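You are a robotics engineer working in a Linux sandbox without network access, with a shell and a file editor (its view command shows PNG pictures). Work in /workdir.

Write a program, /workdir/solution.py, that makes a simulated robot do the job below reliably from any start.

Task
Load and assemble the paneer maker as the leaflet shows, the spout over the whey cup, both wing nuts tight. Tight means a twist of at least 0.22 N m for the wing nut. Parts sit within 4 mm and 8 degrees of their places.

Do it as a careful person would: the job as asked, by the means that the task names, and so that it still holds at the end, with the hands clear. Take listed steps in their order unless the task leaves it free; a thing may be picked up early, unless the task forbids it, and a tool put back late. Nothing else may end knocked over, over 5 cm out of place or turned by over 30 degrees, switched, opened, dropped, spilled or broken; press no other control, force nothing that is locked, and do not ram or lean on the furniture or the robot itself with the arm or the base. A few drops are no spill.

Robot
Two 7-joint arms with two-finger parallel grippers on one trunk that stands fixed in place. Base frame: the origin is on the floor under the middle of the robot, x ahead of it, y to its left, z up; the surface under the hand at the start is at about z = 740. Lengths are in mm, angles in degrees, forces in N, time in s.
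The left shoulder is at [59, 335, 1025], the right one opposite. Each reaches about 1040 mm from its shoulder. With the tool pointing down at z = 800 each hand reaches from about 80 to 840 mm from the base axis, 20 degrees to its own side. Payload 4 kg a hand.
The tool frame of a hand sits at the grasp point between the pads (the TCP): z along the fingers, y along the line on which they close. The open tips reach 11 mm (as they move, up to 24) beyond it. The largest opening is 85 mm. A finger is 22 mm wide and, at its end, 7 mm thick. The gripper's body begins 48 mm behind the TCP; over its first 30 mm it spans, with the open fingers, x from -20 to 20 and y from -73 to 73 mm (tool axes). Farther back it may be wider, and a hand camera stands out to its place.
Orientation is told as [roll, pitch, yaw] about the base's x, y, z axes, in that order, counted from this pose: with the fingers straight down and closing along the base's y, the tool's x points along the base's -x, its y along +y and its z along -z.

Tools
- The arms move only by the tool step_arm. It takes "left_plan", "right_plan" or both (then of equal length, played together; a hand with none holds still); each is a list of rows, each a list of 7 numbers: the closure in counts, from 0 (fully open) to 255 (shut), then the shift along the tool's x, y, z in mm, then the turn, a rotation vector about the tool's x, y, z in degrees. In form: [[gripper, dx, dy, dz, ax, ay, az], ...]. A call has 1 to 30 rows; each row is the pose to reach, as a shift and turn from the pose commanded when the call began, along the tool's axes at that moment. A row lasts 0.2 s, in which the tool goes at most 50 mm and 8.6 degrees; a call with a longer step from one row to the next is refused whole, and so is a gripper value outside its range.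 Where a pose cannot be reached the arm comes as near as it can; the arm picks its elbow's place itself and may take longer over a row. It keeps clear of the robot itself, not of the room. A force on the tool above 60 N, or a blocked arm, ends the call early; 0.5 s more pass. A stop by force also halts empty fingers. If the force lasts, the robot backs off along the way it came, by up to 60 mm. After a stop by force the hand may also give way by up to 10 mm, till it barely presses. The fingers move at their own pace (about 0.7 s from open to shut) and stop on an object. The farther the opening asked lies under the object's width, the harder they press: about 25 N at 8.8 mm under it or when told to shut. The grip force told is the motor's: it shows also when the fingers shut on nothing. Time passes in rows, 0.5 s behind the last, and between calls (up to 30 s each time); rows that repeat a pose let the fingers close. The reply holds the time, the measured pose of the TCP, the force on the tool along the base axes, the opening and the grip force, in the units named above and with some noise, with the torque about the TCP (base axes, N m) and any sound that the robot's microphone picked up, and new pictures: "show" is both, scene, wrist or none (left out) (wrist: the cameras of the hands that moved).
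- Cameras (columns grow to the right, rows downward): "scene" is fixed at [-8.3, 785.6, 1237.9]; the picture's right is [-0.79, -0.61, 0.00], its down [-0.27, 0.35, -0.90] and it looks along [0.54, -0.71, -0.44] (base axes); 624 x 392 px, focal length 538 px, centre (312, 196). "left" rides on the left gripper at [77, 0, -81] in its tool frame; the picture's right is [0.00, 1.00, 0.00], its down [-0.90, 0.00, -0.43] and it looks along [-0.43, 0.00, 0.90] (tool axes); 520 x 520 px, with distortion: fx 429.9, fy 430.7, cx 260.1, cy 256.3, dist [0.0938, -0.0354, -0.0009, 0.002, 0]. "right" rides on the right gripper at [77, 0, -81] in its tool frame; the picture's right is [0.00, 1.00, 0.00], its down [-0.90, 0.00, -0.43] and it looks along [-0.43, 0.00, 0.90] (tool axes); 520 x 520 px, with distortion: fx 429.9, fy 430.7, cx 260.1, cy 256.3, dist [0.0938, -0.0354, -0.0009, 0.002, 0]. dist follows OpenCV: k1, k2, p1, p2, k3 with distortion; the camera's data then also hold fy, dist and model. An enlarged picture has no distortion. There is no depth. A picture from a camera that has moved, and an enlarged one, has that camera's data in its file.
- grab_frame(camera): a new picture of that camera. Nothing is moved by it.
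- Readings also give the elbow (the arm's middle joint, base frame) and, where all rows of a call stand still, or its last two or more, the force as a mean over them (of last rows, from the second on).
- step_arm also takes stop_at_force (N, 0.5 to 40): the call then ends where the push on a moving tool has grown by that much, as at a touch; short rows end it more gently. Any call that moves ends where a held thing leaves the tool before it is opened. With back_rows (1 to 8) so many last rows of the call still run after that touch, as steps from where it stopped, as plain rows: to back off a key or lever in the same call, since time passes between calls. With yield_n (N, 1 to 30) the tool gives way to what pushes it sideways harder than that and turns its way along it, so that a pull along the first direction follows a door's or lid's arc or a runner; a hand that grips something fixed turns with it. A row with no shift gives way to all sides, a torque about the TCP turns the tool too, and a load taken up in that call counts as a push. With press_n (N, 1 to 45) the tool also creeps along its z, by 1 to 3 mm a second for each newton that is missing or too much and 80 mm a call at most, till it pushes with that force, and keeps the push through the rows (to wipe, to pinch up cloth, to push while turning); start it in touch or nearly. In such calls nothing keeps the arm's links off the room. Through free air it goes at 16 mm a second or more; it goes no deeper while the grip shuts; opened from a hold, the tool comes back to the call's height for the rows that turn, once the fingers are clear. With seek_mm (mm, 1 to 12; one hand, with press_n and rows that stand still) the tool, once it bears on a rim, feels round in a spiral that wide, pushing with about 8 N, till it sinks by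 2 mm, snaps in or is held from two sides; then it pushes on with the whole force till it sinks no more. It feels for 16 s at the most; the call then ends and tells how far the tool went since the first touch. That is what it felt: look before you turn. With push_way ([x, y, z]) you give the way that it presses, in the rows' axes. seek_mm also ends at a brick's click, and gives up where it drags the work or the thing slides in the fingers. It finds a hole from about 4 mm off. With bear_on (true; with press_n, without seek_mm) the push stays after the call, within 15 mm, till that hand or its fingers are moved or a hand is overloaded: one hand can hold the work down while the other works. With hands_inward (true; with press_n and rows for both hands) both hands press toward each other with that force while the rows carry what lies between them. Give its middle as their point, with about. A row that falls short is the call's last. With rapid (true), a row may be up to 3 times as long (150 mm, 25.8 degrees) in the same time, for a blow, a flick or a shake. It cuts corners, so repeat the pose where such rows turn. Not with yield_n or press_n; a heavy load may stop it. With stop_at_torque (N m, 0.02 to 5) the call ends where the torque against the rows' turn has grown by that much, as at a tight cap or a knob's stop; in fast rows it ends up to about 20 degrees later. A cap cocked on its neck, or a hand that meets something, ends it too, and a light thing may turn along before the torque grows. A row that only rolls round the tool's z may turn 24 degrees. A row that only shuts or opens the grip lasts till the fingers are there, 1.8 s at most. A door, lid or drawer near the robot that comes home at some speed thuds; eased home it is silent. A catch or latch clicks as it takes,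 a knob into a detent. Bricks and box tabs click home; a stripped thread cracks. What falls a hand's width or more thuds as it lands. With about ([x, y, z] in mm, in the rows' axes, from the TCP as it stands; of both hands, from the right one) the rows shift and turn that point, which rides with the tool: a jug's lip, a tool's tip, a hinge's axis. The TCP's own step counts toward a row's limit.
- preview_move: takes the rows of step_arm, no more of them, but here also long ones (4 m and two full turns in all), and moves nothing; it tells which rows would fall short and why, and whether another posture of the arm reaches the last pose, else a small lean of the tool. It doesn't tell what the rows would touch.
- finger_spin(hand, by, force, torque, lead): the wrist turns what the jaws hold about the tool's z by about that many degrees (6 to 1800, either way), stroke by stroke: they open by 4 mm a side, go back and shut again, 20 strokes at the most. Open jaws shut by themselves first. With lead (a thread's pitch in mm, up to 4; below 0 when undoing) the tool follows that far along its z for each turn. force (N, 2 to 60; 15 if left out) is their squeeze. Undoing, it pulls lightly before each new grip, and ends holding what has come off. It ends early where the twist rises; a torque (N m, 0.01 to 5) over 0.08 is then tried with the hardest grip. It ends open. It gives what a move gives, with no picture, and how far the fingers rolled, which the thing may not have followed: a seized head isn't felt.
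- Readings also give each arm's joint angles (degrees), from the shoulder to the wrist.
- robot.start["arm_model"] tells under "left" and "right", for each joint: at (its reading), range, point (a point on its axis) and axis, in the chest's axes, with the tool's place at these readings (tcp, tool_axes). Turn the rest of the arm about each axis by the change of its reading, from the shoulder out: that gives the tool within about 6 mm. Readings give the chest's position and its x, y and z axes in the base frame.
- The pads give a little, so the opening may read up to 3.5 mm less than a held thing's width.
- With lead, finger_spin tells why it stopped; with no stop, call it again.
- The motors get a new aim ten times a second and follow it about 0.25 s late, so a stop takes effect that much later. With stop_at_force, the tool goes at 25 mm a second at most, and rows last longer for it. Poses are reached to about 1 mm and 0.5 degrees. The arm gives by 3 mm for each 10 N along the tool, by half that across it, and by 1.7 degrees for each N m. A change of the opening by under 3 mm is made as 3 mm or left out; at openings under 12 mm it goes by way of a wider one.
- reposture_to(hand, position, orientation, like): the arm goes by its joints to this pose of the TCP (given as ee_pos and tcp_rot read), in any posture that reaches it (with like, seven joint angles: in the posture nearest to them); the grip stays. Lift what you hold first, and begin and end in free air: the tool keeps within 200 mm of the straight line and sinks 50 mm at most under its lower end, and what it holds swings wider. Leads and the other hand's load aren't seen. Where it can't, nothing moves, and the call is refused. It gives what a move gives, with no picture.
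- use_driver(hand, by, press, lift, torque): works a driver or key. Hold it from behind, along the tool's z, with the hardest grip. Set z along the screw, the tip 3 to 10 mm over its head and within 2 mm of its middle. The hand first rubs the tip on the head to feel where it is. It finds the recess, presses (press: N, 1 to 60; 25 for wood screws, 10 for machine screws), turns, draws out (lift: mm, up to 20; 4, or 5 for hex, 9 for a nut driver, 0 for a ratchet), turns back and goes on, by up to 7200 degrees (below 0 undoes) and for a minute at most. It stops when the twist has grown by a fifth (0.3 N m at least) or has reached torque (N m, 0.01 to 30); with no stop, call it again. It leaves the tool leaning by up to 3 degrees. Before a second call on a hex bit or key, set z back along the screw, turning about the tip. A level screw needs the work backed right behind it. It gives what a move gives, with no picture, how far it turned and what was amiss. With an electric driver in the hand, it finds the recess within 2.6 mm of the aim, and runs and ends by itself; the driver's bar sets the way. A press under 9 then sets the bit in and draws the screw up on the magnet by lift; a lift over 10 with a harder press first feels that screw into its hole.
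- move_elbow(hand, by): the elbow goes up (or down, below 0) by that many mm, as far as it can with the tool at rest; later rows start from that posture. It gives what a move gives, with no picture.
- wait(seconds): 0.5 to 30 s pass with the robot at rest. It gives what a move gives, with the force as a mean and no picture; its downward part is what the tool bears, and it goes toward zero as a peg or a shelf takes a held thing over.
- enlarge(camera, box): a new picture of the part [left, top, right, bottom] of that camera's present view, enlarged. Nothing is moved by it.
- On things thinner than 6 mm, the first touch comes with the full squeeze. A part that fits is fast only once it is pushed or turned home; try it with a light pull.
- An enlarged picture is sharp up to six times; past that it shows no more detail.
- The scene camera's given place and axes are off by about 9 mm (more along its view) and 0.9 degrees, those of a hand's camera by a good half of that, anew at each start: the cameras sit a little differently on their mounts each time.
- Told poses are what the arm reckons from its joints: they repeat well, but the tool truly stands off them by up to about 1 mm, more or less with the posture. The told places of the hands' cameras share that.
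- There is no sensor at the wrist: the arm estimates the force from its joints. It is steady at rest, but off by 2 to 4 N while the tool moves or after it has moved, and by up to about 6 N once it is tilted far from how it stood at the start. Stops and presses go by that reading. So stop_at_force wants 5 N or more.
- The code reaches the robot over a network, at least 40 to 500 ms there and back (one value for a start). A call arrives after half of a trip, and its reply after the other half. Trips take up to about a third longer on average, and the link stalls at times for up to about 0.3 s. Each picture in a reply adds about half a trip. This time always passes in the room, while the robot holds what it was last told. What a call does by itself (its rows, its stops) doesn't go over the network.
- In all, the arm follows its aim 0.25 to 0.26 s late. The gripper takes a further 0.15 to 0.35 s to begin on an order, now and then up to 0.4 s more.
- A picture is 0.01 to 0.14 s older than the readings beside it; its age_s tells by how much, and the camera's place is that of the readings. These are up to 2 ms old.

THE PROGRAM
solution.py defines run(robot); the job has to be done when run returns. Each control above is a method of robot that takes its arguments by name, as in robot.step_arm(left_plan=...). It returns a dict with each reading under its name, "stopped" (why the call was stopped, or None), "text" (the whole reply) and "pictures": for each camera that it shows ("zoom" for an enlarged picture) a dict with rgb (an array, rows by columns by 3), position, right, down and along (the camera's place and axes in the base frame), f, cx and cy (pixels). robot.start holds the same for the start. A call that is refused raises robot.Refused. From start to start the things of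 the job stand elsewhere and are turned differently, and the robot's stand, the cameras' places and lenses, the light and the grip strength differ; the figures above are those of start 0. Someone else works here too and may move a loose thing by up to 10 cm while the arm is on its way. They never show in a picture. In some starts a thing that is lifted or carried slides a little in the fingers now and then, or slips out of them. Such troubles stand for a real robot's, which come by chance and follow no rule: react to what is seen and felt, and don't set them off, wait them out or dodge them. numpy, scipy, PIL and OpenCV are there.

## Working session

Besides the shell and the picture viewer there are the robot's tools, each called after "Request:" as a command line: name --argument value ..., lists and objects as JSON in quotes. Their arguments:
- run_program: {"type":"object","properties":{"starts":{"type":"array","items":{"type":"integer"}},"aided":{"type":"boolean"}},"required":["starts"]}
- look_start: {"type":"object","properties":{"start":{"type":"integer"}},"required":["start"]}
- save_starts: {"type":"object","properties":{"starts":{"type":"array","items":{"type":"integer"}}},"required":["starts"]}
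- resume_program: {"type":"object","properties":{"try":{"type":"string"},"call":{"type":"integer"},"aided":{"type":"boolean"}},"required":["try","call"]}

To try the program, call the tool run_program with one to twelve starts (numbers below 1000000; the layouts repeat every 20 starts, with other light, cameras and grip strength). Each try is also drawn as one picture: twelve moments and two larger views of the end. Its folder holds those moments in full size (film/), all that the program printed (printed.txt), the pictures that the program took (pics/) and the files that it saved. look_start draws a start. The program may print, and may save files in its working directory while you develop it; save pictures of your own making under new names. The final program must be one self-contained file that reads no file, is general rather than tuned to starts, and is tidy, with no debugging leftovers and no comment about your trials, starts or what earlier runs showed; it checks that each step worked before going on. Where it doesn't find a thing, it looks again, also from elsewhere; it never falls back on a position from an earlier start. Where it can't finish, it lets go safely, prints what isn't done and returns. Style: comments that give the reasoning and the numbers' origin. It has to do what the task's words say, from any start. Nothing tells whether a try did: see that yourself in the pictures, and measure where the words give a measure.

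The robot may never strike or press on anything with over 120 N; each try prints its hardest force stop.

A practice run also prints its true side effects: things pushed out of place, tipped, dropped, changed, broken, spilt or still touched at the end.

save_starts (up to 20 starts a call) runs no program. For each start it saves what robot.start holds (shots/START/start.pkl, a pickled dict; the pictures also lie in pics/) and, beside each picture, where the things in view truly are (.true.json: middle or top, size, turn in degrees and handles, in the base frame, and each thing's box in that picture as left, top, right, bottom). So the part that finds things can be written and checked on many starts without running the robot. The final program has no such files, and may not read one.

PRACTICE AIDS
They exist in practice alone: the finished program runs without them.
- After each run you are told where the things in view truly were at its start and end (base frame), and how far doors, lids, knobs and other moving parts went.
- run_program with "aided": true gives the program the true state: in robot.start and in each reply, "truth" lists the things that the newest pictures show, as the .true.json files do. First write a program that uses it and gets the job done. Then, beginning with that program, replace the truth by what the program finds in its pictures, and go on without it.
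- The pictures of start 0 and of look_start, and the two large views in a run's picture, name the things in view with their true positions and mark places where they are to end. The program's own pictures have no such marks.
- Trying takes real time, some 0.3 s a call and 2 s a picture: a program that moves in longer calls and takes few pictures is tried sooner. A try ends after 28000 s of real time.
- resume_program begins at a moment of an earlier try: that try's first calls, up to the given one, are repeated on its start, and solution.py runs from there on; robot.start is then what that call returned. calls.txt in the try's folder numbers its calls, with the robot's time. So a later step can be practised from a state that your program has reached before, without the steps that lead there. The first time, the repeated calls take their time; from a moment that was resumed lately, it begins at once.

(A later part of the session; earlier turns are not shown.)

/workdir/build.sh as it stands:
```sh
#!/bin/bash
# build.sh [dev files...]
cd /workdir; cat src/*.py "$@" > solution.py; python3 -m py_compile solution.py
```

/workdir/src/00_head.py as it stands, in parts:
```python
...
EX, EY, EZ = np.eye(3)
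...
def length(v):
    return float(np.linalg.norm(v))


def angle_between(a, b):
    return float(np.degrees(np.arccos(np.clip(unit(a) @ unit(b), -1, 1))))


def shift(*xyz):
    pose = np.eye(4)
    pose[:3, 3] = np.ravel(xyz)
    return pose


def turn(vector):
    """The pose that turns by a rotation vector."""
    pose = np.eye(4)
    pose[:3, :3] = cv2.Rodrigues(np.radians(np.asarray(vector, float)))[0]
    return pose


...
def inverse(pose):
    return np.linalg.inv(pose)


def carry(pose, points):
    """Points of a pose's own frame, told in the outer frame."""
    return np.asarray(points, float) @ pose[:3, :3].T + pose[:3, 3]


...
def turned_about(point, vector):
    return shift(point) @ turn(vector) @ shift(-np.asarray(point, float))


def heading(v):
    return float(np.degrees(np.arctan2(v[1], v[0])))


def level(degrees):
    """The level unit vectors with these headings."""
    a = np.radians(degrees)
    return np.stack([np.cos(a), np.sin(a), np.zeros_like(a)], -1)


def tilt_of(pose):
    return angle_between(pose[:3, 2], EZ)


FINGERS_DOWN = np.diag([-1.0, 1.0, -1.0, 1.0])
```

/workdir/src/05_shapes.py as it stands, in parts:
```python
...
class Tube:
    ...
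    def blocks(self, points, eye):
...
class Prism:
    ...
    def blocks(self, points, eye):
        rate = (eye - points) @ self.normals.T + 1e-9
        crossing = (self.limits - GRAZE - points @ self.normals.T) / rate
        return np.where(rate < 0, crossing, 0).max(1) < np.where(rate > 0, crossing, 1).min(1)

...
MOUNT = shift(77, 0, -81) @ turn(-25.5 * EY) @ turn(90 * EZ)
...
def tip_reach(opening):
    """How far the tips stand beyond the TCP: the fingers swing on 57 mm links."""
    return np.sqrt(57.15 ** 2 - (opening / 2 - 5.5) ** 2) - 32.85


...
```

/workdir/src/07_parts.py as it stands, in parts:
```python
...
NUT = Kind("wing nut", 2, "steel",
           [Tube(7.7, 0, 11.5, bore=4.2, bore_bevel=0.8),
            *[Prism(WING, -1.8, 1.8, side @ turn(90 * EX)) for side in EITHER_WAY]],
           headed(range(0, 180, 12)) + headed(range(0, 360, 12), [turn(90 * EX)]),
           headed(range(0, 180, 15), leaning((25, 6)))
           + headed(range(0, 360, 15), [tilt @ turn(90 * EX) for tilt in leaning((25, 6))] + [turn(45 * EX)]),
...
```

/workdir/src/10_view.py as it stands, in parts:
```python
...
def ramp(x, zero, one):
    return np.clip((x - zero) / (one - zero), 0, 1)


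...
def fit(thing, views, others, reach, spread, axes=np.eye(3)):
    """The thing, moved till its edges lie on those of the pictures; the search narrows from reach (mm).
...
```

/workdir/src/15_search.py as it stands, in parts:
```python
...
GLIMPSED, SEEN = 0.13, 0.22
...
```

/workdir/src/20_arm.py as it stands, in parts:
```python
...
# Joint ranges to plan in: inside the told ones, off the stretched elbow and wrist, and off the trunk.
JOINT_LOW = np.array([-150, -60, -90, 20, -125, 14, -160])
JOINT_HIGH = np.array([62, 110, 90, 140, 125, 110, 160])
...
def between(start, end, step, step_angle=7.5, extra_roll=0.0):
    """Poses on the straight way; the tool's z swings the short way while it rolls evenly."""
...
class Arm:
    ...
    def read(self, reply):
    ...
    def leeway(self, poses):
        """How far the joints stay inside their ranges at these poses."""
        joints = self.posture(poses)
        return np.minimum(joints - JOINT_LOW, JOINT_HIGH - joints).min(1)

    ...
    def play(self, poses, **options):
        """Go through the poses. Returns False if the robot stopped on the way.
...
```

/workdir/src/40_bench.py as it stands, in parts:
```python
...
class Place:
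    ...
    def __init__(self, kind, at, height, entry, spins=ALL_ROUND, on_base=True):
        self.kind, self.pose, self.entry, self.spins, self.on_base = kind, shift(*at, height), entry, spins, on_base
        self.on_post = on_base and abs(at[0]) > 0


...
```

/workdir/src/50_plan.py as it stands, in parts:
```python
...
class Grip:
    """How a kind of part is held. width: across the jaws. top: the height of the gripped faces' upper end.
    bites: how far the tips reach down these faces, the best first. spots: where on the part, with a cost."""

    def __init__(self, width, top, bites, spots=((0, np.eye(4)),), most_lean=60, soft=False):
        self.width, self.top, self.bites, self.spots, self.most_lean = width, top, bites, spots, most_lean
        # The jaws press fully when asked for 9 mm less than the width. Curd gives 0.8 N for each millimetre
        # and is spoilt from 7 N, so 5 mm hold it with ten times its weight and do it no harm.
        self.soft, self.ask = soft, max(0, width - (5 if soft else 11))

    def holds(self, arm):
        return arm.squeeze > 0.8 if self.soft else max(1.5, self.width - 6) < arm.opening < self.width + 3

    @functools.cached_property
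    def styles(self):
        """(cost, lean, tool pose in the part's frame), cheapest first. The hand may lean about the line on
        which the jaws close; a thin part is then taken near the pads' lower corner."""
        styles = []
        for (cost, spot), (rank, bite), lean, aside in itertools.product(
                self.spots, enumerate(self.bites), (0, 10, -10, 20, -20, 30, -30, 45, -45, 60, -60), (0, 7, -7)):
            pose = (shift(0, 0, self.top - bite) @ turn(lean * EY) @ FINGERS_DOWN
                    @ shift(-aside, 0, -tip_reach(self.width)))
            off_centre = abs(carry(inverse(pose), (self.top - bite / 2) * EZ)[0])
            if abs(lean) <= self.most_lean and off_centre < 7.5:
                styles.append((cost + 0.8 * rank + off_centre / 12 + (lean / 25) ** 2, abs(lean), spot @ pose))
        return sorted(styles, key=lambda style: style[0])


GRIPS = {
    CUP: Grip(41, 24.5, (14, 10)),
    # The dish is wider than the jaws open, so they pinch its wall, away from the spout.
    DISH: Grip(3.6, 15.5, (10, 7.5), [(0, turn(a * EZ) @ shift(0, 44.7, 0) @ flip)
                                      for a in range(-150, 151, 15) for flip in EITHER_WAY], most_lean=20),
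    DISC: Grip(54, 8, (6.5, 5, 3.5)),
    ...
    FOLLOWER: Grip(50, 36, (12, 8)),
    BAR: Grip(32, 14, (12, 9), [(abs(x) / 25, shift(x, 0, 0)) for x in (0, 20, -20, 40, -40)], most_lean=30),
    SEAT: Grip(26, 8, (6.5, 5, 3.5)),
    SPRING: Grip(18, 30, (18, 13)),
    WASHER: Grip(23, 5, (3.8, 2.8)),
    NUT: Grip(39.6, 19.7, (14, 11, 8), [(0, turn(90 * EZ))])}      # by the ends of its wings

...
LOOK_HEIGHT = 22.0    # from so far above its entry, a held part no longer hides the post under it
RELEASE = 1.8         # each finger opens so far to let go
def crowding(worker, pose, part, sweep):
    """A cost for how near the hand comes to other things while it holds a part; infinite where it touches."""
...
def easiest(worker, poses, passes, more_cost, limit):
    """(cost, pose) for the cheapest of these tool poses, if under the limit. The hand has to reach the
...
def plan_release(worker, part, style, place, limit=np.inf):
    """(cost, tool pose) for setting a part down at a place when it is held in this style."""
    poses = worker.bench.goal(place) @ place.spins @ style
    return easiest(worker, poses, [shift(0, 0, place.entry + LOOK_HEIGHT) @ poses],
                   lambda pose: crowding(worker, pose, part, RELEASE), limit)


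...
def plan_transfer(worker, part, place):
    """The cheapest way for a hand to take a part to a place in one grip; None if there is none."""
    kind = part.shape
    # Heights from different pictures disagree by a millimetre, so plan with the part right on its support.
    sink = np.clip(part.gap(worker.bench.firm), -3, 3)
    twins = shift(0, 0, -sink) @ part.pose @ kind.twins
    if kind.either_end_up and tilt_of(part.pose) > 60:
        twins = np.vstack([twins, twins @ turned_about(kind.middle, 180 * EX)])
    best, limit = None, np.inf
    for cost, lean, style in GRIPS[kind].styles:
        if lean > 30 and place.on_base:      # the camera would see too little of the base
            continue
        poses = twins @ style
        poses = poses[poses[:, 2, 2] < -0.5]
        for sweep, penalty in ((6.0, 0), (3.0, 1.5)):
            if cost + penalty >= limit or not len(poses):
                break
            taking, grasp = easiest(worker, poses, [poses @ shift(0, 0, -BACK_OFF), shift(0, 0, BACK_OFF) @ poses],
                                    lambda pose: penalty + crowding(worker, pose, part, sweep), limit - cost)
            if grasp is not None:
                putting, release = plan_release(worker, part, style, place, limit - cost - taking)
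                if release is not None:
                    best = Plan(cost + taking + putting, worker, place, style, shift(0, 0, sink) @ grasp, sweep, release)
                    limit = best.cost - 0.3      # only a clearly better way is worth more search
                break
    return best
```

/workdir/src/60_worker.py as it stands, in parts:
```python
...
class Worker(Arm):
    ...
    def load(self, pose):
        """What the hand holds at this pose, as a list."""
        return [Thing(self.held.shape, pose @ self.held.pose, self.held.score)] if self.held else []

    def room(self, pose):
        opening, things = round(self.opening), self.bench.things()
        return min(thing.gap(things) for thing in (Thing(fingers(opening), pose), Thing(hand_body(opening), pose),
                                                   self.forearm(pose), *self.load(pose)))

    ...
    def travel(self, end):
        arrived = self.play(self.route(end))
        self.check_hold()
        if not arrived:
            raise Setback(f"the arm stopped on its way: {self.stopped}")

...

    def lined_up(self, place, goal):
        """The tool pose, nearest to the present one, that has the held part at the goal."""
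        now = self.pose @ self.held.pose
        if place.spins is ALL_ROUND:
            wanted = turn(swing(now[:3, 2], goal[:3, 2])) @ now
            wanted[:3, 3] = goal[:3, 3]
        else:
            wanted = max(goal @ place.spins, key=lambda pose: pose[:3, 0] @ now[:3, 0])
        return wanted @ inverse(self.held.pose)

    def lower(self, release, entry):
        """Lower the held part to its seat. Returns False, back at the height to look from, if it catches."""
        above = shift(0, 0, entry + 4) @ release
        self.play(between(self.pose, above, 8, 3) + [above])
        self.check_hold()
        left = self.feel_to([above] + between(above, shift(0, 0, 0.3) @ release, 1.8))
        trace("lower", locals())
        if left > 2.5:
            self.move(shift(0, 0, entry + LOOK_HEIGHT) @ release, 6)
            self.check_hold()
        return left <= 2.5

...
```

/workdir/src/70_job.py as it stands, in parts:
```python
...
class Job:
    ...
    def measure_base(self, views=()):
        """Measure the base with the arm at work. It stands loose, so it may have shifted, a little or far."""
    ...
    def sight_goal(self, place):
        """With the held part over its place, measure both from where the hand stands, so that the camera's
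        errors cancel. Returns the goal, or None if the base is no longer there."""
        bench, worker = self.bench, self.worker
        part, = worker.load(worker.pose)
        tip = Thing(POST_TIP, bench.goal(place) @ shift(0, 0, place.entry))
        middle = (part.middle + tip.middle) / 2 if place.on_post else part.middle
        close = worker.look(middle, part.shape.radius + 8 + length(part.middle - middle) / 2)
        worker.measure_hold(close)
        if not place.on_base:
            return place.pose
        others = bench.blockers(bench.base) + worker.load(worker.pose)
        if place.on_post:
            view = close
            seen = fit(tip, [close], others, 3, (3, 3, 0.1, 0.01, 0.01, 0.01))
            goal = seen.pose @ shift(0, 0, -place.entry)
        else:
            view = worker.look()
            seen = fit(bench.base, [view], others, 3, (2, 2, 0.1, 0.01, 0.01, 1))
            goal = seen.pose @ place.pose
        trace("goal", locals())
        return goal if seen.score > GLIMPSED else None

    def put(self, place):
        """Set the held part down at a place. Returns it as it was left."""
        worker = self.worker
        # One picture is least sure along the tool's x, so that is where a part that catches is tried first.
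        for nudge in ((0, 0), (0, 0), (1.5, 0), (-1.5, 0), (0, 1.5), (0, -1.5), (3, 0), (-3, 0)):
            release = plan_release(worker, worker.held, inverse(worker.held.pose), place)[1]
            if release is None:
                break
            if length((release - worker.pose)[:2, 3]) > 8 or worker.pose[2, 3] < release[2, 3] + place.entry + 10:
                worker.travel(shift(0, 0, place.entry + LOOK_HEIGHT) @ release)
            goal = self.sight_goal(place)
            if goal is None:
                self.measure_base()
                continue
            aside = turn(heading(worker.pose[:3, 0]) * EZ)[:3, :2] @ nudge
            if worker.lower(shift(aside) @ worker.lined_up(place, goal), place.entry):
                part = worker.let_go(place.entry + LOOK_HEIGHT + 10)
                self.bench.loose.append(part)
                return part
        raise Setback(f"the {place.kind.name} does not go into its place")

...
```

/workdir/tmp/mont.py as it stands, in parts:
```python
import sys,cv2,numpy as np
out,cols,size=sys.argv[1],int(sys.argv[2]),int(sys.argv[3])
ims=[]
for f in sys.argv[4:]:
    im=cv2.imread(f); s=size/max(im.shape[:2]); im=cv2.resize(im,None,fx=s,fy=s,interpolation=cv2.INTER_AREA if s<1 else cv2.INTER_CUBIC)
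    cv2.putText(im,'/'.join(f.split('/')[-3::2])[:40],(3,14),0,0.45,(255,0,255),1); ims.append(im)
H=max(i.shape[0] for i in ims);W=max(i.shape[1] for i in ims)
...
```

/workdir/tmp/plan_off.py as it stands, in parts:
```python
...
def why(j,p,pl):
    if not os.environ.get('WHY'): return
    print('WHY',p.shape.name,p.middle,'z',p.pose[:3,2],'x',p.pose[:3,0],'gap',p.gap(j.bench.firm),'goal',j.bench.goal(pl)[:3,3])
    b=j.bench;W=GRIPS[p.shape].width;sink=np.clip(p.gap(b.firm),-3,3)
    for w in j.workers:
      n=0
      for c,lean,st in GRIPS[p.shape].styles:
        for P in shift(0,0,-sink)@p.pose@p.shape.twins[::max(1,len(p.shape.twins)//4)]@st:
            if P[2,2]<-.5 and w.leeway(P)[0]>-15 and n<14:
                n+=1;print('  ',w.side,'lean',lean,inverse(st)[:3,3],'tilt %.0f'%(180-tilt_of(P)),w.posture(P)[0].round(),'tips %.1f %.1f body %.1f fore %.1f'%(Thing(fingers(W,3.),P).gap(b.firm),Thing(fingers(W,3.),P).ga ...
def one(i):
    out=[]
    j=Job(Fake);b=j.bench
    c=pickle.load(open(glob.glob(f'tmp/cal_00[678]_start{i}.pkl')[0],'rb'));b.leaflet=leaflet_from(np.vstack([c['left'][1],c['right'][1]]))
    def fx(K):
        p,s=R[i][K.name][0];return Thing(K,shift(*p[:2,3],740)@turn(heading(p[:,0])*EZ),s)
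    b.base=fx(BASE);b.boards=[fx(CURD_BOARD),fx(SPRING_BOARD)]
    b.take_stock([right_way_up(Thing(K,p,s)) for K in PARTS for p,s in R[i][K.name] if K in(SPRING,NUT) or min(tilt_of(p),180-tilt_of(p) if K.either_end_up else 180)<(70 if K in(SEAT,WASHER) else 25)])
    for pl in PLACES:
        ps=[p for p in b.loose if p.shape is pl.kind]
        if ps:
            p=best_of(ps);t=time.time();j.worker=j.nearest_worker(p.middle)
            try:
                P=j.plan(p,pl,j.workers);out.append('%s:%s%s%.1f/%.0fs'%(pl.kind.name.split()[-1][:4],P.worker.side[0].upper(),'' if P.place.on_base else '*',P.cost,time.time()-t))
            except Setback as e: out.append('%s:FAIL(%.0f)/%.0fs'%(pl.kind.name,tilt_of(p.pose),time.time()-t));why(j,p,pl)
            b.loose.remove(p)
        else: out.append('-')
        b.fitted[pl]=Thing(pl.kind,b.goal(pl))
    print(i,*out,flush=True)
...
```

```bash
cd /workdir && python3 - <<'E'
s=open('src/50_plan.py').read()
a=s.index("    @functools.cached_property\n    def styles");b=s.index("GRIPS = {")
s=s[:a]+'''    @functools.cached_property
    def styles(self):
        """(cost, tool pose in the part's frame), cheapest first. The hand may lean about the line on which
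        the jaws close; a thin part is then taken near the pads' lower corner."""
        styles = []
        for (cost, spot), (rank, bite), lean, aside in itertools.product(
                self.spots, enumerate(self.bites), LEANS[np.abs(LEANS) <= self.most_lean], (0, 7, -7)):
            pose = (spot @ shift(0, 0, self.top - bite / 2) @ turn(lean * EY) @ FINGERS_DOWN
                    @ shift(aside, 0, bite / 2 - tip_reach(self.width)))
            styles.append((cost + 0.8 * rank + abs(aside) / 12 + min((lean / 25) ** 2, abs(lean) / 21), pose))
        return sorted(styles, key=lambda style: style[0])


LEANS = np.array([0, 10, -10, 20, -20, 30, -30, 45, -45, 60, -60, 75, -75, 90, -90, 105, -105])
'''+s[b:]
s=s.replace("SPRING: Grip(18, 30, (18, 13)),","SPRING: Grip(18, 30, (16, 12), most_lean=105),")
s=s.replace("    NUT: Grip(39.6, 19.7, (14, 11, 8), [(0, turn(90 * EZ))])}      # by the ends of its wings",
"""    # A nut is taken by the ends of its wings. Lying on its side, it tips by 16 degrees onto one of them.
    NUT: Grip(39.6, 19.7, (13.5, 11), [(abs(a) / 20, turn((90 + a) * EZ)) for a in (0, 8, -8, 16, -16)], most_lean=105)}""")
s=s.replace("BAR: Grip(32, 14, (12, 9),","BAR: Grip(32, 14, (12, 9.5, 7),")
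s=s.replace('''    poses = worker.bench.goal(place) @ place.spins @ style
    return easiest(worker, poses, [shift(0, 0, place.entry + LOOK_HEIGHT) @ poses],
                   lambda pose: crowding(worker, pose, part, RELEASE), limit)''','''    goal = worker.bench.goal(place)
    poses = goal @ place.spins @ style

    def more_cost(pose):      # the flatter the camera looks, the less it tells about where the place is
        slant = angle_between((pose @ MOUNT - goal)[:3, 3], EZ)
        return 3 * ramp(slant, 45, 90) * place.on_base + crowding(worker, pose, part, RELEASE)

    return easiest(worker, poses, [shift(0, 0, place.entry + LOOK_HEIGHT) @ poses], more_cost, limit)''')
a=s.index("    for cost, lean, style in GRIPS");b=s.index("            taking, grasp =")
s=s[:a]+'''    for cost, style in GRIPS[kind].styles:
        # Where the usual way fails, the jaws open less wide, or come a little askew and right the part.
        for penalty, sweep, skews in ((0, 6.0, [0]), (1.5, 3.0, [0]), (3, 4.0, [6, -6])):
            poses = np.vstack([twins @ style @ turned_about(pinch, skew * EX) for skew in skews])
            poses = poses[poses[:, 2, 2] < -0.5]
            if cost + penalty >= limit or not len(poses):
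                break
'''+s[b:]
s=s.replace("    best, limit = None, np.inf\n","    pinch = (tip_reach(GRIPS[kind].width) - 3) * EZ\n    best, limit = None, np.inf\n")
open('src/50_plan.py','w').write(s)
s=open('src/20_arm.py').read()
s=s.replace("-90, 20, -125","-90, 16, -125")
open('src/20_arm.py','w').write(s)

s=open('src/70_job.py').read()
s=s.replace("fit(tip, [close], others, 3, (3, 3, 0.1, 0.01, 0.01, 0.01))","fit(tip, [close], others, 3, (1, 1, 0.5, 0.01, 0.01, 0.01))").replace("others, 3, (2, 2, 0.1, 0.01, 0.01, 1))","others, 3, (1, 1, 0.3, 0.01, 0.01, 0.5))")
s=s.replace("        return goal if seen.score > GLIMPSED else None","        return goal if seen.score > GLIMPSED and length((goal - bench.goal(place))[:3, 3]) < 3 else None")
a=s.index("        # One picture is least sure");b=s.index("                part = worker.let_go")
s=s[:a]+'''        # One picture is least sure along the line of sight, so that is where a part that catches is tried first.
        for along, across in ((0, 0), (0, 0), (1.5, 0), (-1.5, 0), (0, 1.5), (0, -1.5), (3, 0), (-3, 0)):
            release = plan_release(worker, worker.held, inverse(worker.held.pose), place)[1]
            if release is None:
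                break
            worker.travel(worker.hover(place, release))
            goal = self.sight_goal(place)
            if goal is None:
                self.measure_base()
                continue
            nudge = level(heading(worker.pose[:3, 1]) + np.array([90, 0])).T @ (along, across)
            if worker.lower(shift(nudge) @ worker.lined_up(place, goal), place.entry):
'''+s[b:]
open('src/70_job.py','w').write(s)
s=open('src/60_worker.py').read()
s=s.replace('''    def lined_up(self''','''    def hover(self, place, release):
        """The pose over a place to look from; aside of it if the held part would hide the post."""
        above = shift(0, 0, place.entry + LOOK_HEIGHT) @ release
        tip = carry(self.bench.goal(place), 4 * level(np.arange(0, 360, 60)) + place.entry * EZ)
        for aside in (0, 12, -12, 24, -24) * place.on_post:
            pose = shift(aside * level(heading(release[:3, 1]) + 90)) @ above
            if (not self.load(pose)[0].blocks(tip, (pose @ MOUNT)[:3, 3]).any()
                    and self.leeway(pose)[0] > -3 and self.room(pose) > 5):
                return pose
        return above

    def lined_up(self''')
s=s.replace("        self.play(between(self.pose, above, 8, 3) + [above])\n","        over = shift(0, 0, 8) @ above\n        self.play(between(self.pose, over, 10, 3) + [above] * 2)\n")
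open('src/60_worker.py','w').write(s)
s=open('tmp/plan_off.py').read()
s=s.replace("for c,lean,st in GRIPS[p.shape].styles:","for c,st in GRIPS[p.shape].styles:\n        lean=round(180-tilt_of(st))").replace("'%s:%s%s%.1f/%.0fs'%(","'%s:%s%s%.1f<%.0f/%.0fs'%(").replace("P.cost,time","P.cost,180-tilt_of(P.style),time")
open('tmp/plan_off.py','w').write(s)
E
./build.sh dev/rec.py dev/tr.py; export OMP_NUM_THREADS=1 OPENBLAS_NUM_THREADS=1; timeout 560 python3 tmp/plan_off.py `seq 0 19` | sed 's/\/[01]s//g; s/<0//g'
```

```text
1 cup:R0.6 dish:L1.2/2s disc:L2.6/3s curd:L0.5 disc:L1.4<10 curd:L1.6 hoop:L0.0 foll:L0.2 bar:R2.1 seat:R0.9 seat:R1.9 spri:R1.2 spri:R13.1<90/3s wash:R0.1 wash:R1.3<10 nut:R7.8<75 nut:R13.2<90/2s
0 - dish:L0.8/2s disc:L2.4/4s curd:L0.5/4s disc:L0.1 curd:L0.4<10 hoop:L0.0 foll:L0.1 bar:R0.1 seat:R1.2 seat:R6.3<45 spri:R1.3<10 spri:R1.1 wash:R0.4<10 wash:R0.4<10 nut:R7.8<60 nut:R15.4<90
2 - dish:L0.5/2s disc:L2.2/2s curd:L0.2 disc:L0.8 curd:L0.1 hoop:L0.0 foll:L0.4 bar:R1.5 seat:R2.9<10/3s seat:R1.2 spri:R1.1 spri:R1.0 wash:R0.9 - nut:R11.9<90 nut:R1.5
3 cup:R0.0 dish:L0.5/2s disc:L3.4<10/4s curd:L1.1 disc:L0.2 curd:L0.0 hoop:L0.2 foll:L0.0 bar:R1.0 seat:R1.4/2s seat:R5.8<45 spri:R1.3 spri:R1.6 wash:R1.0<10 wash:R1.1<10 nut:R11.7<90 nut:R1.3
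5 - dish:L1.4/2s disc:L2.7/3s curd:L0.5/2s disc:L0.1 curd:L0.1 hoop:L0.0 - bar:R0.1 seat:R1.5 seat:R1.8<10 spri:R1.7<10 spri:R1.4<10 wash:R0.8 wash:R0.2 nut:R12.3<90 nut:L12.6<90
6 - dish:L0.8<10/2s disc:R2.2/2s curd:L1.8<10 disc:L4.3<30 curd:L1.7<10 hoop:L4.2<30 - bar:R4.9 seat:R2.6<20 seat:R0.6 spri:R4.2<30 spri:R1.1 wash:R4.2<20/2s wash:R0.3<10 nut:R6.8<45 wing nut:FAIL(85)/11s
4 cup:R0.0 dish:L3.0<20/3s disc:L2.7<10/3s curd:L3.1<10 disc:L0.0 curd:L0.4<10 hoop:L0.3<10 foll:L0.0 bar:R6.7<20 seat:L2.5<10 seat:R1.4<10 spri:L1.8<10 - wash:R3.8<30/2s thick washer:FAIL(13)/30s nut:R7.2<60 nut:R0.4<10
7 cup:R2.1<20 dish:L0.7/2s disc:L3.5<10/3s curd:L0.2 disc:L0.3 - hoop:L0.3 foll:L0.0 bar:R3.4<10 seat:R3.6<20/2s seat:R1.3<10 spri:R2.6<20 spri:R1.4<10 wash:R2.2<20 wash:R6.5<60 nut:R9.4<75 nut:R6.2<45
8 - dish:L0.6/2s disc:L3.8<10/4s curd:L2.9<10/2s disc:L5.2<30/2s curd:L0.0 hoop:L0.2 foll:L0.3 bar:R0.2 seat:R1.0 seat:R1.1 spri:R1.3 spri:L7.9<45 wash:R0.1 wash:R1.0<10 nut:R7.5<45 nut:R16.8<105
9 cup:R0.2<10 dish:L0.8/2s disc:L1.9/3s curd:L0.3 disc:L0.6 curd:L0.1 hoop:L0.1 foll:L0.1 bar:R1.8 seat:R0.5 seat:R1.8 spri:R1.5 spri:R1.1 wash:R0.3<10 wash:R0.7<10 wing nut:FAIL(93)/10s nut:R0.0
10 - dish:L1.4/2s disc:L2.0/3s curd:L0.3 disc:L0.2 curd:L0.0 hoop:L0.0 foll:L0.0 bar:R1.0 seat:R1.4<10 seat:R7.4<60 spri:R1.5<10 spri:R1.1 wash:R0.8<10 wash:R0.9<10 nut:R7.7<45 nut:R7.4<60
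11 - dish:L0.5 disc:L1.9/2s curd:L0.2 disc:L1.0 curd:L0.6<10 hoop:L0.0 foll:L0.0 - seat:R1.0 seat:R0.6 spri:R1.7 spri:R1.2 wash:R1.3<10 wash:R0.3<10 nut:R11.7<90 nut:R7.2<60
12 cup:R0.1 dish:L2.7<20/2s disc:L2.8<10/2s curd:L0.9<10 disc:L1.1<10 curd:L0.6<10 hoop:L0.8<10 foll:L0.6<10 bar:R8.0<30 seat:R2.1<10 seat:R2.8<20 spri:R1.6<10 spri:R2.3<20 wash:R1.1<10 wash:R2.6<20/2s nut:R8.8<75 nut:R1.8<20
13 cup:R0.3 dish:L0.7 disc:L7.4<10/6s curd:L0.2 disc:L0.6 curd:L0.1 hoop:L0.1 foll:L0.9<10 bar:R0.1 seat:R1.4 seat:R1.3 spri:R1.4 spri:R1.4 wash:R0.4 wash:R0.3<10 nut:R8.9<75 nut:R11.4<90
14 cup:R0.1 dish:L0.6 disc:L2.1/3s curd:L0.2 disc:L0.0 curd:L0.0 hoop:L0.0 foll:L0.0 bar:R0.1 seat:R0.6 seat:R0.7 spri:R1.3 spri:R1.4 wash:R1.6<20/2s wash:R4.1<45 nut:R6.7<45 nut:R6.2<45
15 cup:R0.0 dish:L1.4/2s disc:L2.1/2s curd:L0.2 disc:L0.5 curd:L0.0 hoop:L0.0 foll:L0.0 bar:R1.0 seat:R1.8<10 seat:R0.5 spri:R1.9<10 spri:R1.1 wash:R0.5<10 wash:R0.1 nut:R9.6<45 -
16 - dish:L0.5 disc:L2.2 curd:L0.2 disc:R1.3<10/2s curd:L0.0 hoop:L0.3 foll:L0.2 bar:R0.1 seat:R5.1<45 seat:R1.7<10 spri:R1.1 spri:R1.5<10 wash:R0.4<10 wash:R1.0<10 wing nut:FAIL(93)/11s nut:R6.5<45
17 - dish:L1.4<10/2s disc:L2.0/3s curd:L0.2 disc:L1.1<10 curd:L0.5 hoop:L0.0 foll:L0.0 - seat:R0.9 seat:R6.7<45 spri:R1.5 spri:R1.1 wash:R0.3<10 wash:R0.1 wing nut:FAIL(89)/18s nut:R5.2<45
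18 cup:R0.2 dish:L0.6 disc:L3.0/2s curd:L0.8 disc:L0.6 curd:L0.7 hoop:L0.6<10 foll:L0.3<10 bar:R5.8<10 seat:R2.7<20 seat:R7.0<60 spri:R2.8<20 spri:R2.4<10 wash:R1.6<20 wash:R0.9 nut:R11.3<90 nut:R7.3<60
19 - dish:L0.8/2s disc:L2.4/2s - disc:L1.4<10/2s - hoop:L0.2 foll:L0.0 bar:R2.6 seat:R0.7 seat:R1.5 spri:R1.4<10 spri:R1.1 wash:R0.4<10 wash:R0.1 nut:R7.0<60 nut:R0.7
```

Request:
run_program --starts '[0]'

```text
start 0: the program ran to its end; ended at 235 s after 83 calls; force stops 0; side effects: pp cup is still touched; picture: runs/015_start0/film.png
truly, at the start (base frame, mm): paneer maker base middle [468.0, 32.0, 846.0], turned 169.0 degrees; drip dish middle [606.0, 411.0, 759.0], turned -40.0 degrees; whey cup middle [344.0, -166.0, 762.0], turned 71.0 degrees; drain disc middle [378.0, 370.0, 754.0], turned 103.0 degrees; cake of curd middle [474.0, 343.0, 758.0], turned -72.0 degrees; drain disc middle [474.0, 450.0, 754.0], turned -84.0 degrees; cake of curd middle [369.0, 218.0, 758.0], turned 9.0 degrees; cheese hoop middle [561.0, 238.0, 781.0], turned 23.0 degrees; follower middle [451.0, 232.0, 768.0], turned 13.0 degrees; press bar middle [580.0, -236.0, 757.0], turned -76.0 degrees; spring seat middle [319.0, -354.0, 750.0], turned 89.0 degrees; press spring middle [399.0, -175.0, 765.0], turned 130.0 degrees; thick washer middle [477.0, -172.0, 752.0], turned 149.0 degrees; spring seat middle [464.0, -231.0, 754.0], turned -19.0 degrees; press spring middle [512.0, -289.0, 765.0], turned 164.0 degrees; thick washer middle [510.0, -348.0, 752.0], turned -173.0 degrees
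truly, at the end (base frame, mm): paneer maker base middle [468.0, 32.0, 846.0], turned 169.0 degrees; drip dish middle [606.0, 411.0, 759.0], turned -40.0 degrees; whey cup middle [343.0, -166.0, 804.0], turned 71.0 degrees; drain disc middle [378.0, 370.0, 754.0], turned 103.0 degrees; cake of curd middle [474.0, 343.0, 758.0], turned -72.0 degrees; drain disc middle [474.0, 450.0, 754.0], turned -84.0 degrees; cake of curd middle [369.0, 218.0, 758.0], turned 9.0 degrees; cheese hoop middle [561.0, 238.0, 781.0], turned 23.0 degrees; follower middle [451.0, 232.0, 768.0], turned 13.0 degrees; press bar middle [580.0, -236.0, 757.0], turned -76.0 degrees; spring seat middle [319.0, -354.0, 750.0], turned 89.0 degrees; press spring middle [399.0, -175.0, 765.0], turned 130.0 degrees; thick washer middle [477.0, -172.0, 752.0], turned 149.0 degrees; spring seat middle [464.0, -231.0, 754.0], turned -19.0 degrees; press spring middle [512.0, -289.0, 765.0], turned 164.0 degrees; thick washer middle [510.0, -348.0, 752.0], turned -173.0 degrees
0 retries; TypeError: can't multiply sequence by non-int of type 'numpy.bool'
```

```bash
cd /workdir; cat runs/015_start0/out.txt; sed -i 's/self.on_post = on_base and abs(at\[0\]) > 0/self.on_post = on_base and bool(at[0])/' src/40_bench.py; ./build.sh dev/rec.py dev/tr.py
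```

```text
[54 t166 c10] fixture base s=0.56 [467.3  31.7 847.3] tilt 0 base s=0.11 [458.3 -28.8 845.7] tilt 0
[54 t166 c11] fixture curd board s=0.50 [471.4 325.5 742.5] tilt 0 curd board s=0.21 [305.5 323.8 744.3] tilt 0
[54 t166 c11] fixture spring board s=0.52 [ 467.7 -260.6  748.6] tilt 0 spring board s=0.52 [ 467.7 -260.6  748.6] tilt 0
[58 t176 c16] survey [471. 325. 743.]
     drain disc s=0.91 [377.3 368.7 754.2] tilt 0 gap 1.9
     drain disc s=0.80 [474.4 449.  753.9] tilt 1 gap 1.5
     cake of curd s=0.76 [367.8 215.8 757.7] tilt 1 gap 1.1
     cake of curd s=0.72 [473.4 341.6 756.7] tilt 5 gap -1.3
     cheese hoop s=0.66 [561.2 236.1 781.8] tilt 0 gap 2.4
     follower s=0.66 [451.  230.6 769. ] tilt 1 gap 2.3
     drip dish s=0.56 [606.7 409.5 758.8] tilt 11 gap 0.7
[69 t193 c27] survey [ 468. -261.  749.]
     press bar s=0.74 [ 582.8 -239.2  751.5] tilt 7 gap -5.0
     thick washer s=0.72 [ 477.5 -172.5  751.4] tilt 4 gap 0.4
     spring seat s=0.69 [ 464.4 -231.5  753.2] tilt 2 gap 1.0
     thick washer s=0.64 [ 510.4 -348.5  751.8] tilt 2 gap 1.2
     whey cup s=0.58 [ 344.  -166.3  762.3] tilt 1 gap 1.9
     press spring s=0.55 [ 513.5 -291.9  762. ] tilt 12 gap -2.3
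     press spring s=0.51 [ 399.4 -176.9  762.2] tilt 8 gap -1.7
     wing nut s=0.46 [ 367.4 -259.3  756.9] tilt 89 gap 1.2
     wing nut s=0.43 [ 330.7 -303.8  757.2] tilt 89 gap 1.6
[69 t193 c27] step ===== 0 whey cup
[73 t212 c27] base right s=0.56 [468.25  32.27 739.61] moved [-0.78 -0.75 -1.73] 0.07
[77 t220 c28] examine whey cup s=0.61 [ 344.2 -165.8  762.2] tilt 0 moved [ 0.13  0.46 -0.05] gap 1.9
[77 t220 c28] plan right cost 0.4 direct H [ 3.04  0.   32.53] lean 10 tilts 10 10 sweep 6.0
[80 t226 c28] pregrasp s=0.64 [-0.13  0.04 -0.02] q [ 17.  32. -16. 114.   9.  46. -17.]
[82 t232 c28] grip left 0.0 w 40.8 g 24.1 miss [ 0.54  0.04 -0.2 ] F [0.3 0.3 1.6]
Traceback (most recent call last):
  File "solution.py", line 1739, in g
    try: f(_R[0])
         ~^^^^^^^
  File "solution.py", line 1655, in run
    job.do()
    ~~~~~~^^
  File "solution.py", line 1647, in do
    self.fit_part(place)
    ~~~~~~~~~~~~~^^^^^^^
  File "solution.py", line 1634, in fit_part
    part = self.put(target)
  File "solution.py", line 1602, in put
    worker.travel(worker.hover(place, release))
                  ~~~~~~~~~~~~^^^^^^^^^^^^^^^^
  File "solution.py", line 1372, in hover
    for aside in (0, 12, -12, 24, -24) * place.on_post:
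                 ~~~~~~~~~~~~~~~~~~~~~~^~~~~~~~~~~~~~~
TypeError: can't multiply sequence by non-int of type 'numpy.bool'
```

Request:
run_program --starts '[0]'

```text
start 0: the program ran to its end; ended at 412 s after 165 calls; force stops 0; side effects: pp curd1 is still touched; pp base is still touched; picture: runs/016_start0/film.png
truly, at the start (base frame, mm): paneer maker base middle [468.0, 32.0, 846.0], turned 169.0 degrees; drip dish middle [606.0, 411.0, 759.0], turned -40.0 degrees; whey cup middle [344.0, -166.0, 762.0], turned 71.0 degrees; drain disc middle [378.0, 370.0, 754.0], turned 103.0 degrees; cake of curd middle [474.0, 343.0, 758.0], turned -72.0 degrees; drain disc middle [474.0, 450.0, 754.0], turned -84.0 degrees; cake of curd middle [369.0, 218.0, 758.0], turned 9.0 degrees; cheese hoop middle [561.0, 238.0, 781.0], turned 23.0 degrees; follower middle [451.0, 232.0, 768.0], turned 13.0 degrees; press bar middle [580.0, -236.0, 757.0], turned -76.0 degrees; spring seat middle [319.0, -354.0, 750.0], turned 89.0 degrees; press spring middle [399.0, -175.0, 765.0], turned 130.0 degrees; thick washer middle [477.0, -172.0, 752.0], turned 149.0 degrees; spring seat middle [464.0, -231.0, 754.0], turned -19.0 degrees; press spring middle [512.0, -289.0, 765.0], turned 164.0 degrees; thick washer middle [510.0, -348.0, 752.0], turned -173.0 degrees
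truly, at the end (base frame, mm): paneer maker base middle [459.0, 32.0, 846.0], turned 166.0 degrees; drip dish middle [455.0, 18.0, 798.0], turned 166.0 degrees; whey cup middle [473.0, 87.0, 774.0], turned 76.0 degrees; drain disc middle [453.0, 6.0, 798.0], turned 27.0 degrees; cake of curd middle [474.0, 343.0, 758.0], turned -72.0 degrees; drain disc middle [474.0, 450.0, 754.0], turned -84.0 degrees; cake of curd middle [460.0, 6.0, 844.0], turned -32.0 degrees; cheese hoop middle [561.0, 238.0, 781.0], turned 23.0 degrees; follower middle [451.0, 232.0, 768.0], turned 13.0 degrees; press bar middle [580.0, -236.0, 757.0], turned -76.0 degrees; spring seat middle [319.0, -354.0, 750.0], turned 89.0 degrees; press spring middle [399.0, -175.0, 765.0], turned 130.0 degrees; spring seat middle [464.0, -231.0, 754.0], turned -19.0 degrees; press spring middle [512.0, -289.0, 765.0], turned 164.0 degrees; thick washer middle [510.0, -348.0, 752.0], turned -173.0 degrees; wing nut middle [332.0, -301.0, 758.0], turned -135.0 degrees
8 retries; Not finished: the cake of curd could not be fitted.
```

```bash
cd /workdir; sed -n '/step =====/,$p' runs/016_start0/out.txt
```

```text
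[69 t196 c26] step ===== 0 whey cup
[73 t215 c27] base right s=0.56 [468.48  32.06 739.69] moved [-1.14 -0.61 -1.18] 0.10
[77 t223 c27] examine whey cup s=0.63 [ 344.3 -166.1  762.2] tilt 0 moved [ 0.07  0.19 -0.03] gap 1.9
[77 t223 c27] plan right cost 0.4 direct H [ 3.04  0.   32.53] lean 10 tilts 10 10 sweep 6.0
[80 t228 c27] pregrasp s=0.67 [-0.44  0.25 -0.01] q [ 17.  32. -17. 114.  11.  46. -16.]
[82 t234 c27] grip left 0.0 w 40.5 g 23.3 miss [ 0.63 -0.52 -0.5 ] F [0.2 0.4 1. ]
[85 t242 c27] hold whey cup s=0.77 d [-0.44  0.09  0.14] r [ 0.08 -0.   -0.08]
[86 t242 c27] goal s=0.34 d(tool) [-1.45 -0.15  0.13] q [ 37.  60. -18.  54.  14.  78. -17.]
[88 t248 c27] lower left 0.0 of 6 miss [0.37 0.19 2.22] F [0.  0.2 5.2] 
[96 t258 c28] base right s=0.32 [468.14  31.95 739.68] moved [0.27 0.15 0.15] -0.14
[96 t258 c28] inspect whey cup s=0.63 off [-0.25  0.5   2.8 ] turned 0.2
[96 t258 c28] step ===== 1 drip dish
[101 t272 c28] base left s=0.48 [467.74  31.3  740.08] moved [0.22 0.8  0.48] -0.00
[105 t280 c28] examine drip dish s=0.48 [606.4 410.1 759. ] tilt 12 moved [ 0.97 -0.06 -0.44] gap -0.1
[105 t280 c30] plan left cost 0.8 direct H [ -0.   -44.7   29.68] lean 0 tilts 12 0 sweep 6.0
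[108 t289 c30] pregrasp s=0.48 [-0.61 -0.36  0.04] q [  -8.   64.    6.   43.   -4.   85. -113.]
[110 t295 c30] grip left 0.0 w 4.8 g 22.7 miss [-0.09  0.52 -0.83] F [1.8 1.3 0.3]
[114 t306 c30] hold drip dish s=0.40 d [ 1.36  0.63 -0.16] r [ 0.14 -0.27  0.22]
[115 t306 c30] goal s=0.36 d(tool) [ 0.31 -0.06  0.23] q [ 26.  45. -30.  85.  25.  57. -37.]
[117 t312 c31] lower left 0.0 of 8.5 miss [0.25 0.86 0.58] F [ 1.2  1.7 -0.4] 
[125 t323 c31] base left s=0.46 [467.73  31.11 740.75] moved [-0.01  0.18  0.6 ] 0.08
[125 t323 c31] inspect drip dish s=0.50 off [ 0.05  0.45 -0.25] turned 0.5
[125 t323 c31] step ===== 2 drain disc
[129 t333 c31] examine drain disc s=0.91 [378.1 369.  754.1] tilt 0 moved [ 0.39  0.12 -0.69] gap 1.4
[129 t333 c34] plan left cost 2.6 direct H [-0.   0.  24.6] lean 0 tilts 0 0 sweep 6.0
[132 t343 c34] pregrasp s=0.92 [0.1  0.22 0.02] q [-14.  25.  -9. 128.   8.  27. -10.]
[134 t349 c34] grip left 0.0 w 53.6 g 21.2 miss [0.34 0.64 0.52] F [-0.2  1.3  1.8]
[138 t358 c35] hold drain disc s=0.79 d [-0.2   0.04 -0.05] r [ 0.31 -0.39 -0.02]
[139 t358 c35] goal s=0.38 d(tool) [ 0.59 -0.38  0.21] q [ 22.  43. -29.  87.  24.  57.   5.]
[141 t365 c35] lower left 0.0 of 12 miss [ 0.34 -0.41  0.93] F [2.5 0.7 0.7] 
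[149 t374 c35] base left s=0.42 [468.09  31.45 740.97] moved [-0.29 -0.4   0.18] -0.02
[149 t374 c35] inspect drain disc s=0.86 off [-0.54  1.64 -0.36] turned 0.4
[149 t374 c35] step ===== 3 cake of curd
[153 t383 c36] examine cake of curd s=0.55 [368.5 216.7 757.6] tilt 3 moved [ 0.55  0.52 -0.62] gap 0.0
[153 t383 c36] plan left cost 1.2 direct H [-0.    0.   22.57] lean 0 tilts 3 0 sweep 6.0
[156 t388 c36] pregrasp s=0.67 [0.03 0.14 0.04] q [  3.  26. -21. 129.  22.  24. -22.]
[158 t395 c36] grip left 0.0 w 47.6 g 2.9 miss [-0.52 -0.46  0.59] F [0.4 1.7 1. ]
[161 t402 c36] hold cake of curd s=0.58 d [-2.92 -0.02  6.38] r [  1.37 -26.64   1.02]
[162 t402 c37] goal s=0.40 d(tool) [ 0.55 -0.73  0.28] q [ 18.  45. -36.  87.  29.  58.   1.]
[164 t410 c37] lower left 2.9 of 4 miss [1.74 1.36 2.18] F [ 6.   0.1 -2.3] stopped in row 6 (left hand): the force on the tool changed by as much as was asked; the commanded pose now lies on the row's line, as far along as the tool got
Trying again: the cake of curd does not go into its place.
Trying again: the cake of curd does not go into its place.
Trying again: the cake of curd does not go into its place.
Trying again: the cake of curd does not go into its place.
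Trying again: the cake of curd does not go into its place.
Trying again: the cake of curd does not go into its place.
Trying again: the cake of curd does not go into its place.
Trying again: the cake of curd does not go into its place.
Not finished: the cake of curd could not be fitted.
```

```bash
cd /workdir && R=runs/016_start0; python3 tmp/mont.py tmp/o.png 4 400 $R/d0085_hold.jpg $R/d0086_goal.jpg $R/d0114_hold.jpg $R/d0138_hold.jpg $R/d0139_goal.jpg $R/d0156_pregrasp.jpg $R/d0161_hold.jpg $R/d0162_goal.jpg; sed -n '155,165p' $R/calls_full.txt | cut -c1-330
```

```text
## 155 step_arm {'left_plan': (7, [65.0, -34.441, 0.559, 71.741, -2.892, 12.955, -39.704])} => t: 388.5 | ee_pos: [366.1, 218.5, 814.4] | tcp_rot: [0.3, 3.0, 159.7] | wrist_force: [0.2, 0.8, -0.4] | ft_torque: [0.05, 0.04, -0.07] | gripper_width: 63.2 | gripper_force: 0.0 | joint angles: [3.3, 26.5, -21.0, 129.4, 22.4, 24.2, -22
## 156 enlarge {'camera': 'left', 'box': [161, 195, 353, 387]} => 2.72 times; it has an f, cx and cy of its own
## 157 step_arm {'left_plan': (14, [65.0, -0.578, 0.127, 41.827, -0.042, -0.251, -0.06]), 'stop_at_force': 7.0} => t: 393.2 | ee_pos: [367.2, 216.7, 772.5] | tcp_rot: [0.1, 2.4, 159.6] | wrist_force: [0.5, 1.6, -0.4] | ft_torque: [-0.18, 0.05, 0.06] | gripper_width: 63.2 | gripper_force: 0.1 | joint angles: [9.7, 32.9, -13.6, 13
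## 158 step_arm {'left_plan': (1, [116.0, 0.0, 0.0, 0.0, 0.0, 0.0, 0.0])} => t: 394.9 | ee_pos: [367.3, 216.7, 773.0] | tcp_rot: [0.1, 2.4, 159.6] | wrist_force: [0.4, 1.7, 1.0] | mean force: [0.48, 1.64, 0.23] | ft_torque: [-0.21, 0.06, 0.08] | gripper_width: 47.6 | gripper_force: 2.9 | joint angles: [9.6, 32.8, -13.7, 130.7, 2
## 159 step_arm {'left_plan': (6, [116.0, 1.759, 0.073, -41.963, 0.0, 0.0, -0.0])} => t: 397.2 | ee_pos: [367.0, 217.0, 814.9] | tcp_rot: [0.1, 2.4, 159.6] | wrist_force: [1.1, 1.4, -1.4] | ft_torque: [-0.21, 0.04, -0.04] | gripper_width: 47.3 | gripper_force: 2.2 | joint angles: [2.4, 27.1, -22.8, 128.6, 24.1, 25.7, -24.1]
## 160 step_arm {'left_plan': (20, [116.0, 164.905, 164.247, -29.593, -0.365, -2.566, 42.858])} => t: 402.5 | ee_pos: [464.0, 7.0, 852.7] | tcp_rot: [-0.1, -0.1, 117.2] | wrist_force: [1.3, 1.1, 0.4] | ft_torque: [-0.12, 0.0, 0.02] | gripper_width: 47.3 | gripper_force: 2.4 | joint angles: [18.2, 44.7, -35.6, 86.8, 29.0, 57.9, 1
## 161 enlarge {'camera': 'left', 'box': [136, 242, 372, 478]} => 2.22 times; it has an f, cx and cy of its own
## 162 enlarge {'camera': 'left', 'box': [0, 0, 520, 520]} => 1.03 times; it has an f, cx and cy of its own
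## 163 step_arm {'left_plan': (11, [116.0, -6.301, 1.699, 13.525, -1.408, 26.187, -0.063])} => t: 407.3 | ee_pos: [461.0, 9.4, 841.3] | tcp_rot: [1.4, 25.7, 118.0] | wrist_force: [3.0, -0.7, 2.3] | ft_torque: [0.01, 0.19, 0.14] | gripper_width: 47.3 | gripper_force: 2.8 | joint angles: [4.0, 38.3, -37.3, 113.3, 32.4, 14.6, 1.7]
## 164 step_arm {'left_plan': (6, [116.0, -6.666, -0.329, 7.637, -0.19, 0.542, 0.436]), 'stop_at_force': 7.0} => t: 409.6 | ee_pos: [461.6, 13.2, 833.4] | tcp_rot: [1.6, 26.4, 117.4] | wrist_force: [6.0, 0.1, -2.3] | ft_torque: [-0.18, 0.23, -0.02] | gripper_width: 47.3 | gripper_force: 1.3 | joint angles: [3.1, 39.4, -37.1, 114
## 165 step_arm {'left_plan': (4, [116.0, 10.955, 2.757, -21.089, 0.273, -0.147, -0.121])} => t: 411.5 | ee_pos: [456.6, 12.1, 857.6] | tcp_rot: [1.1, 26.4, 117.0] | wrist_force: [1.5, 0.6, -1.6] | ft_torque: [-0.05, -0.14, -0.08] | gripper_width: 47.3 | gripper_force: 1.7 | joint angles: [1.3, 36.7, -40.5, 113.9, 31.6, 15.9, 3.
```

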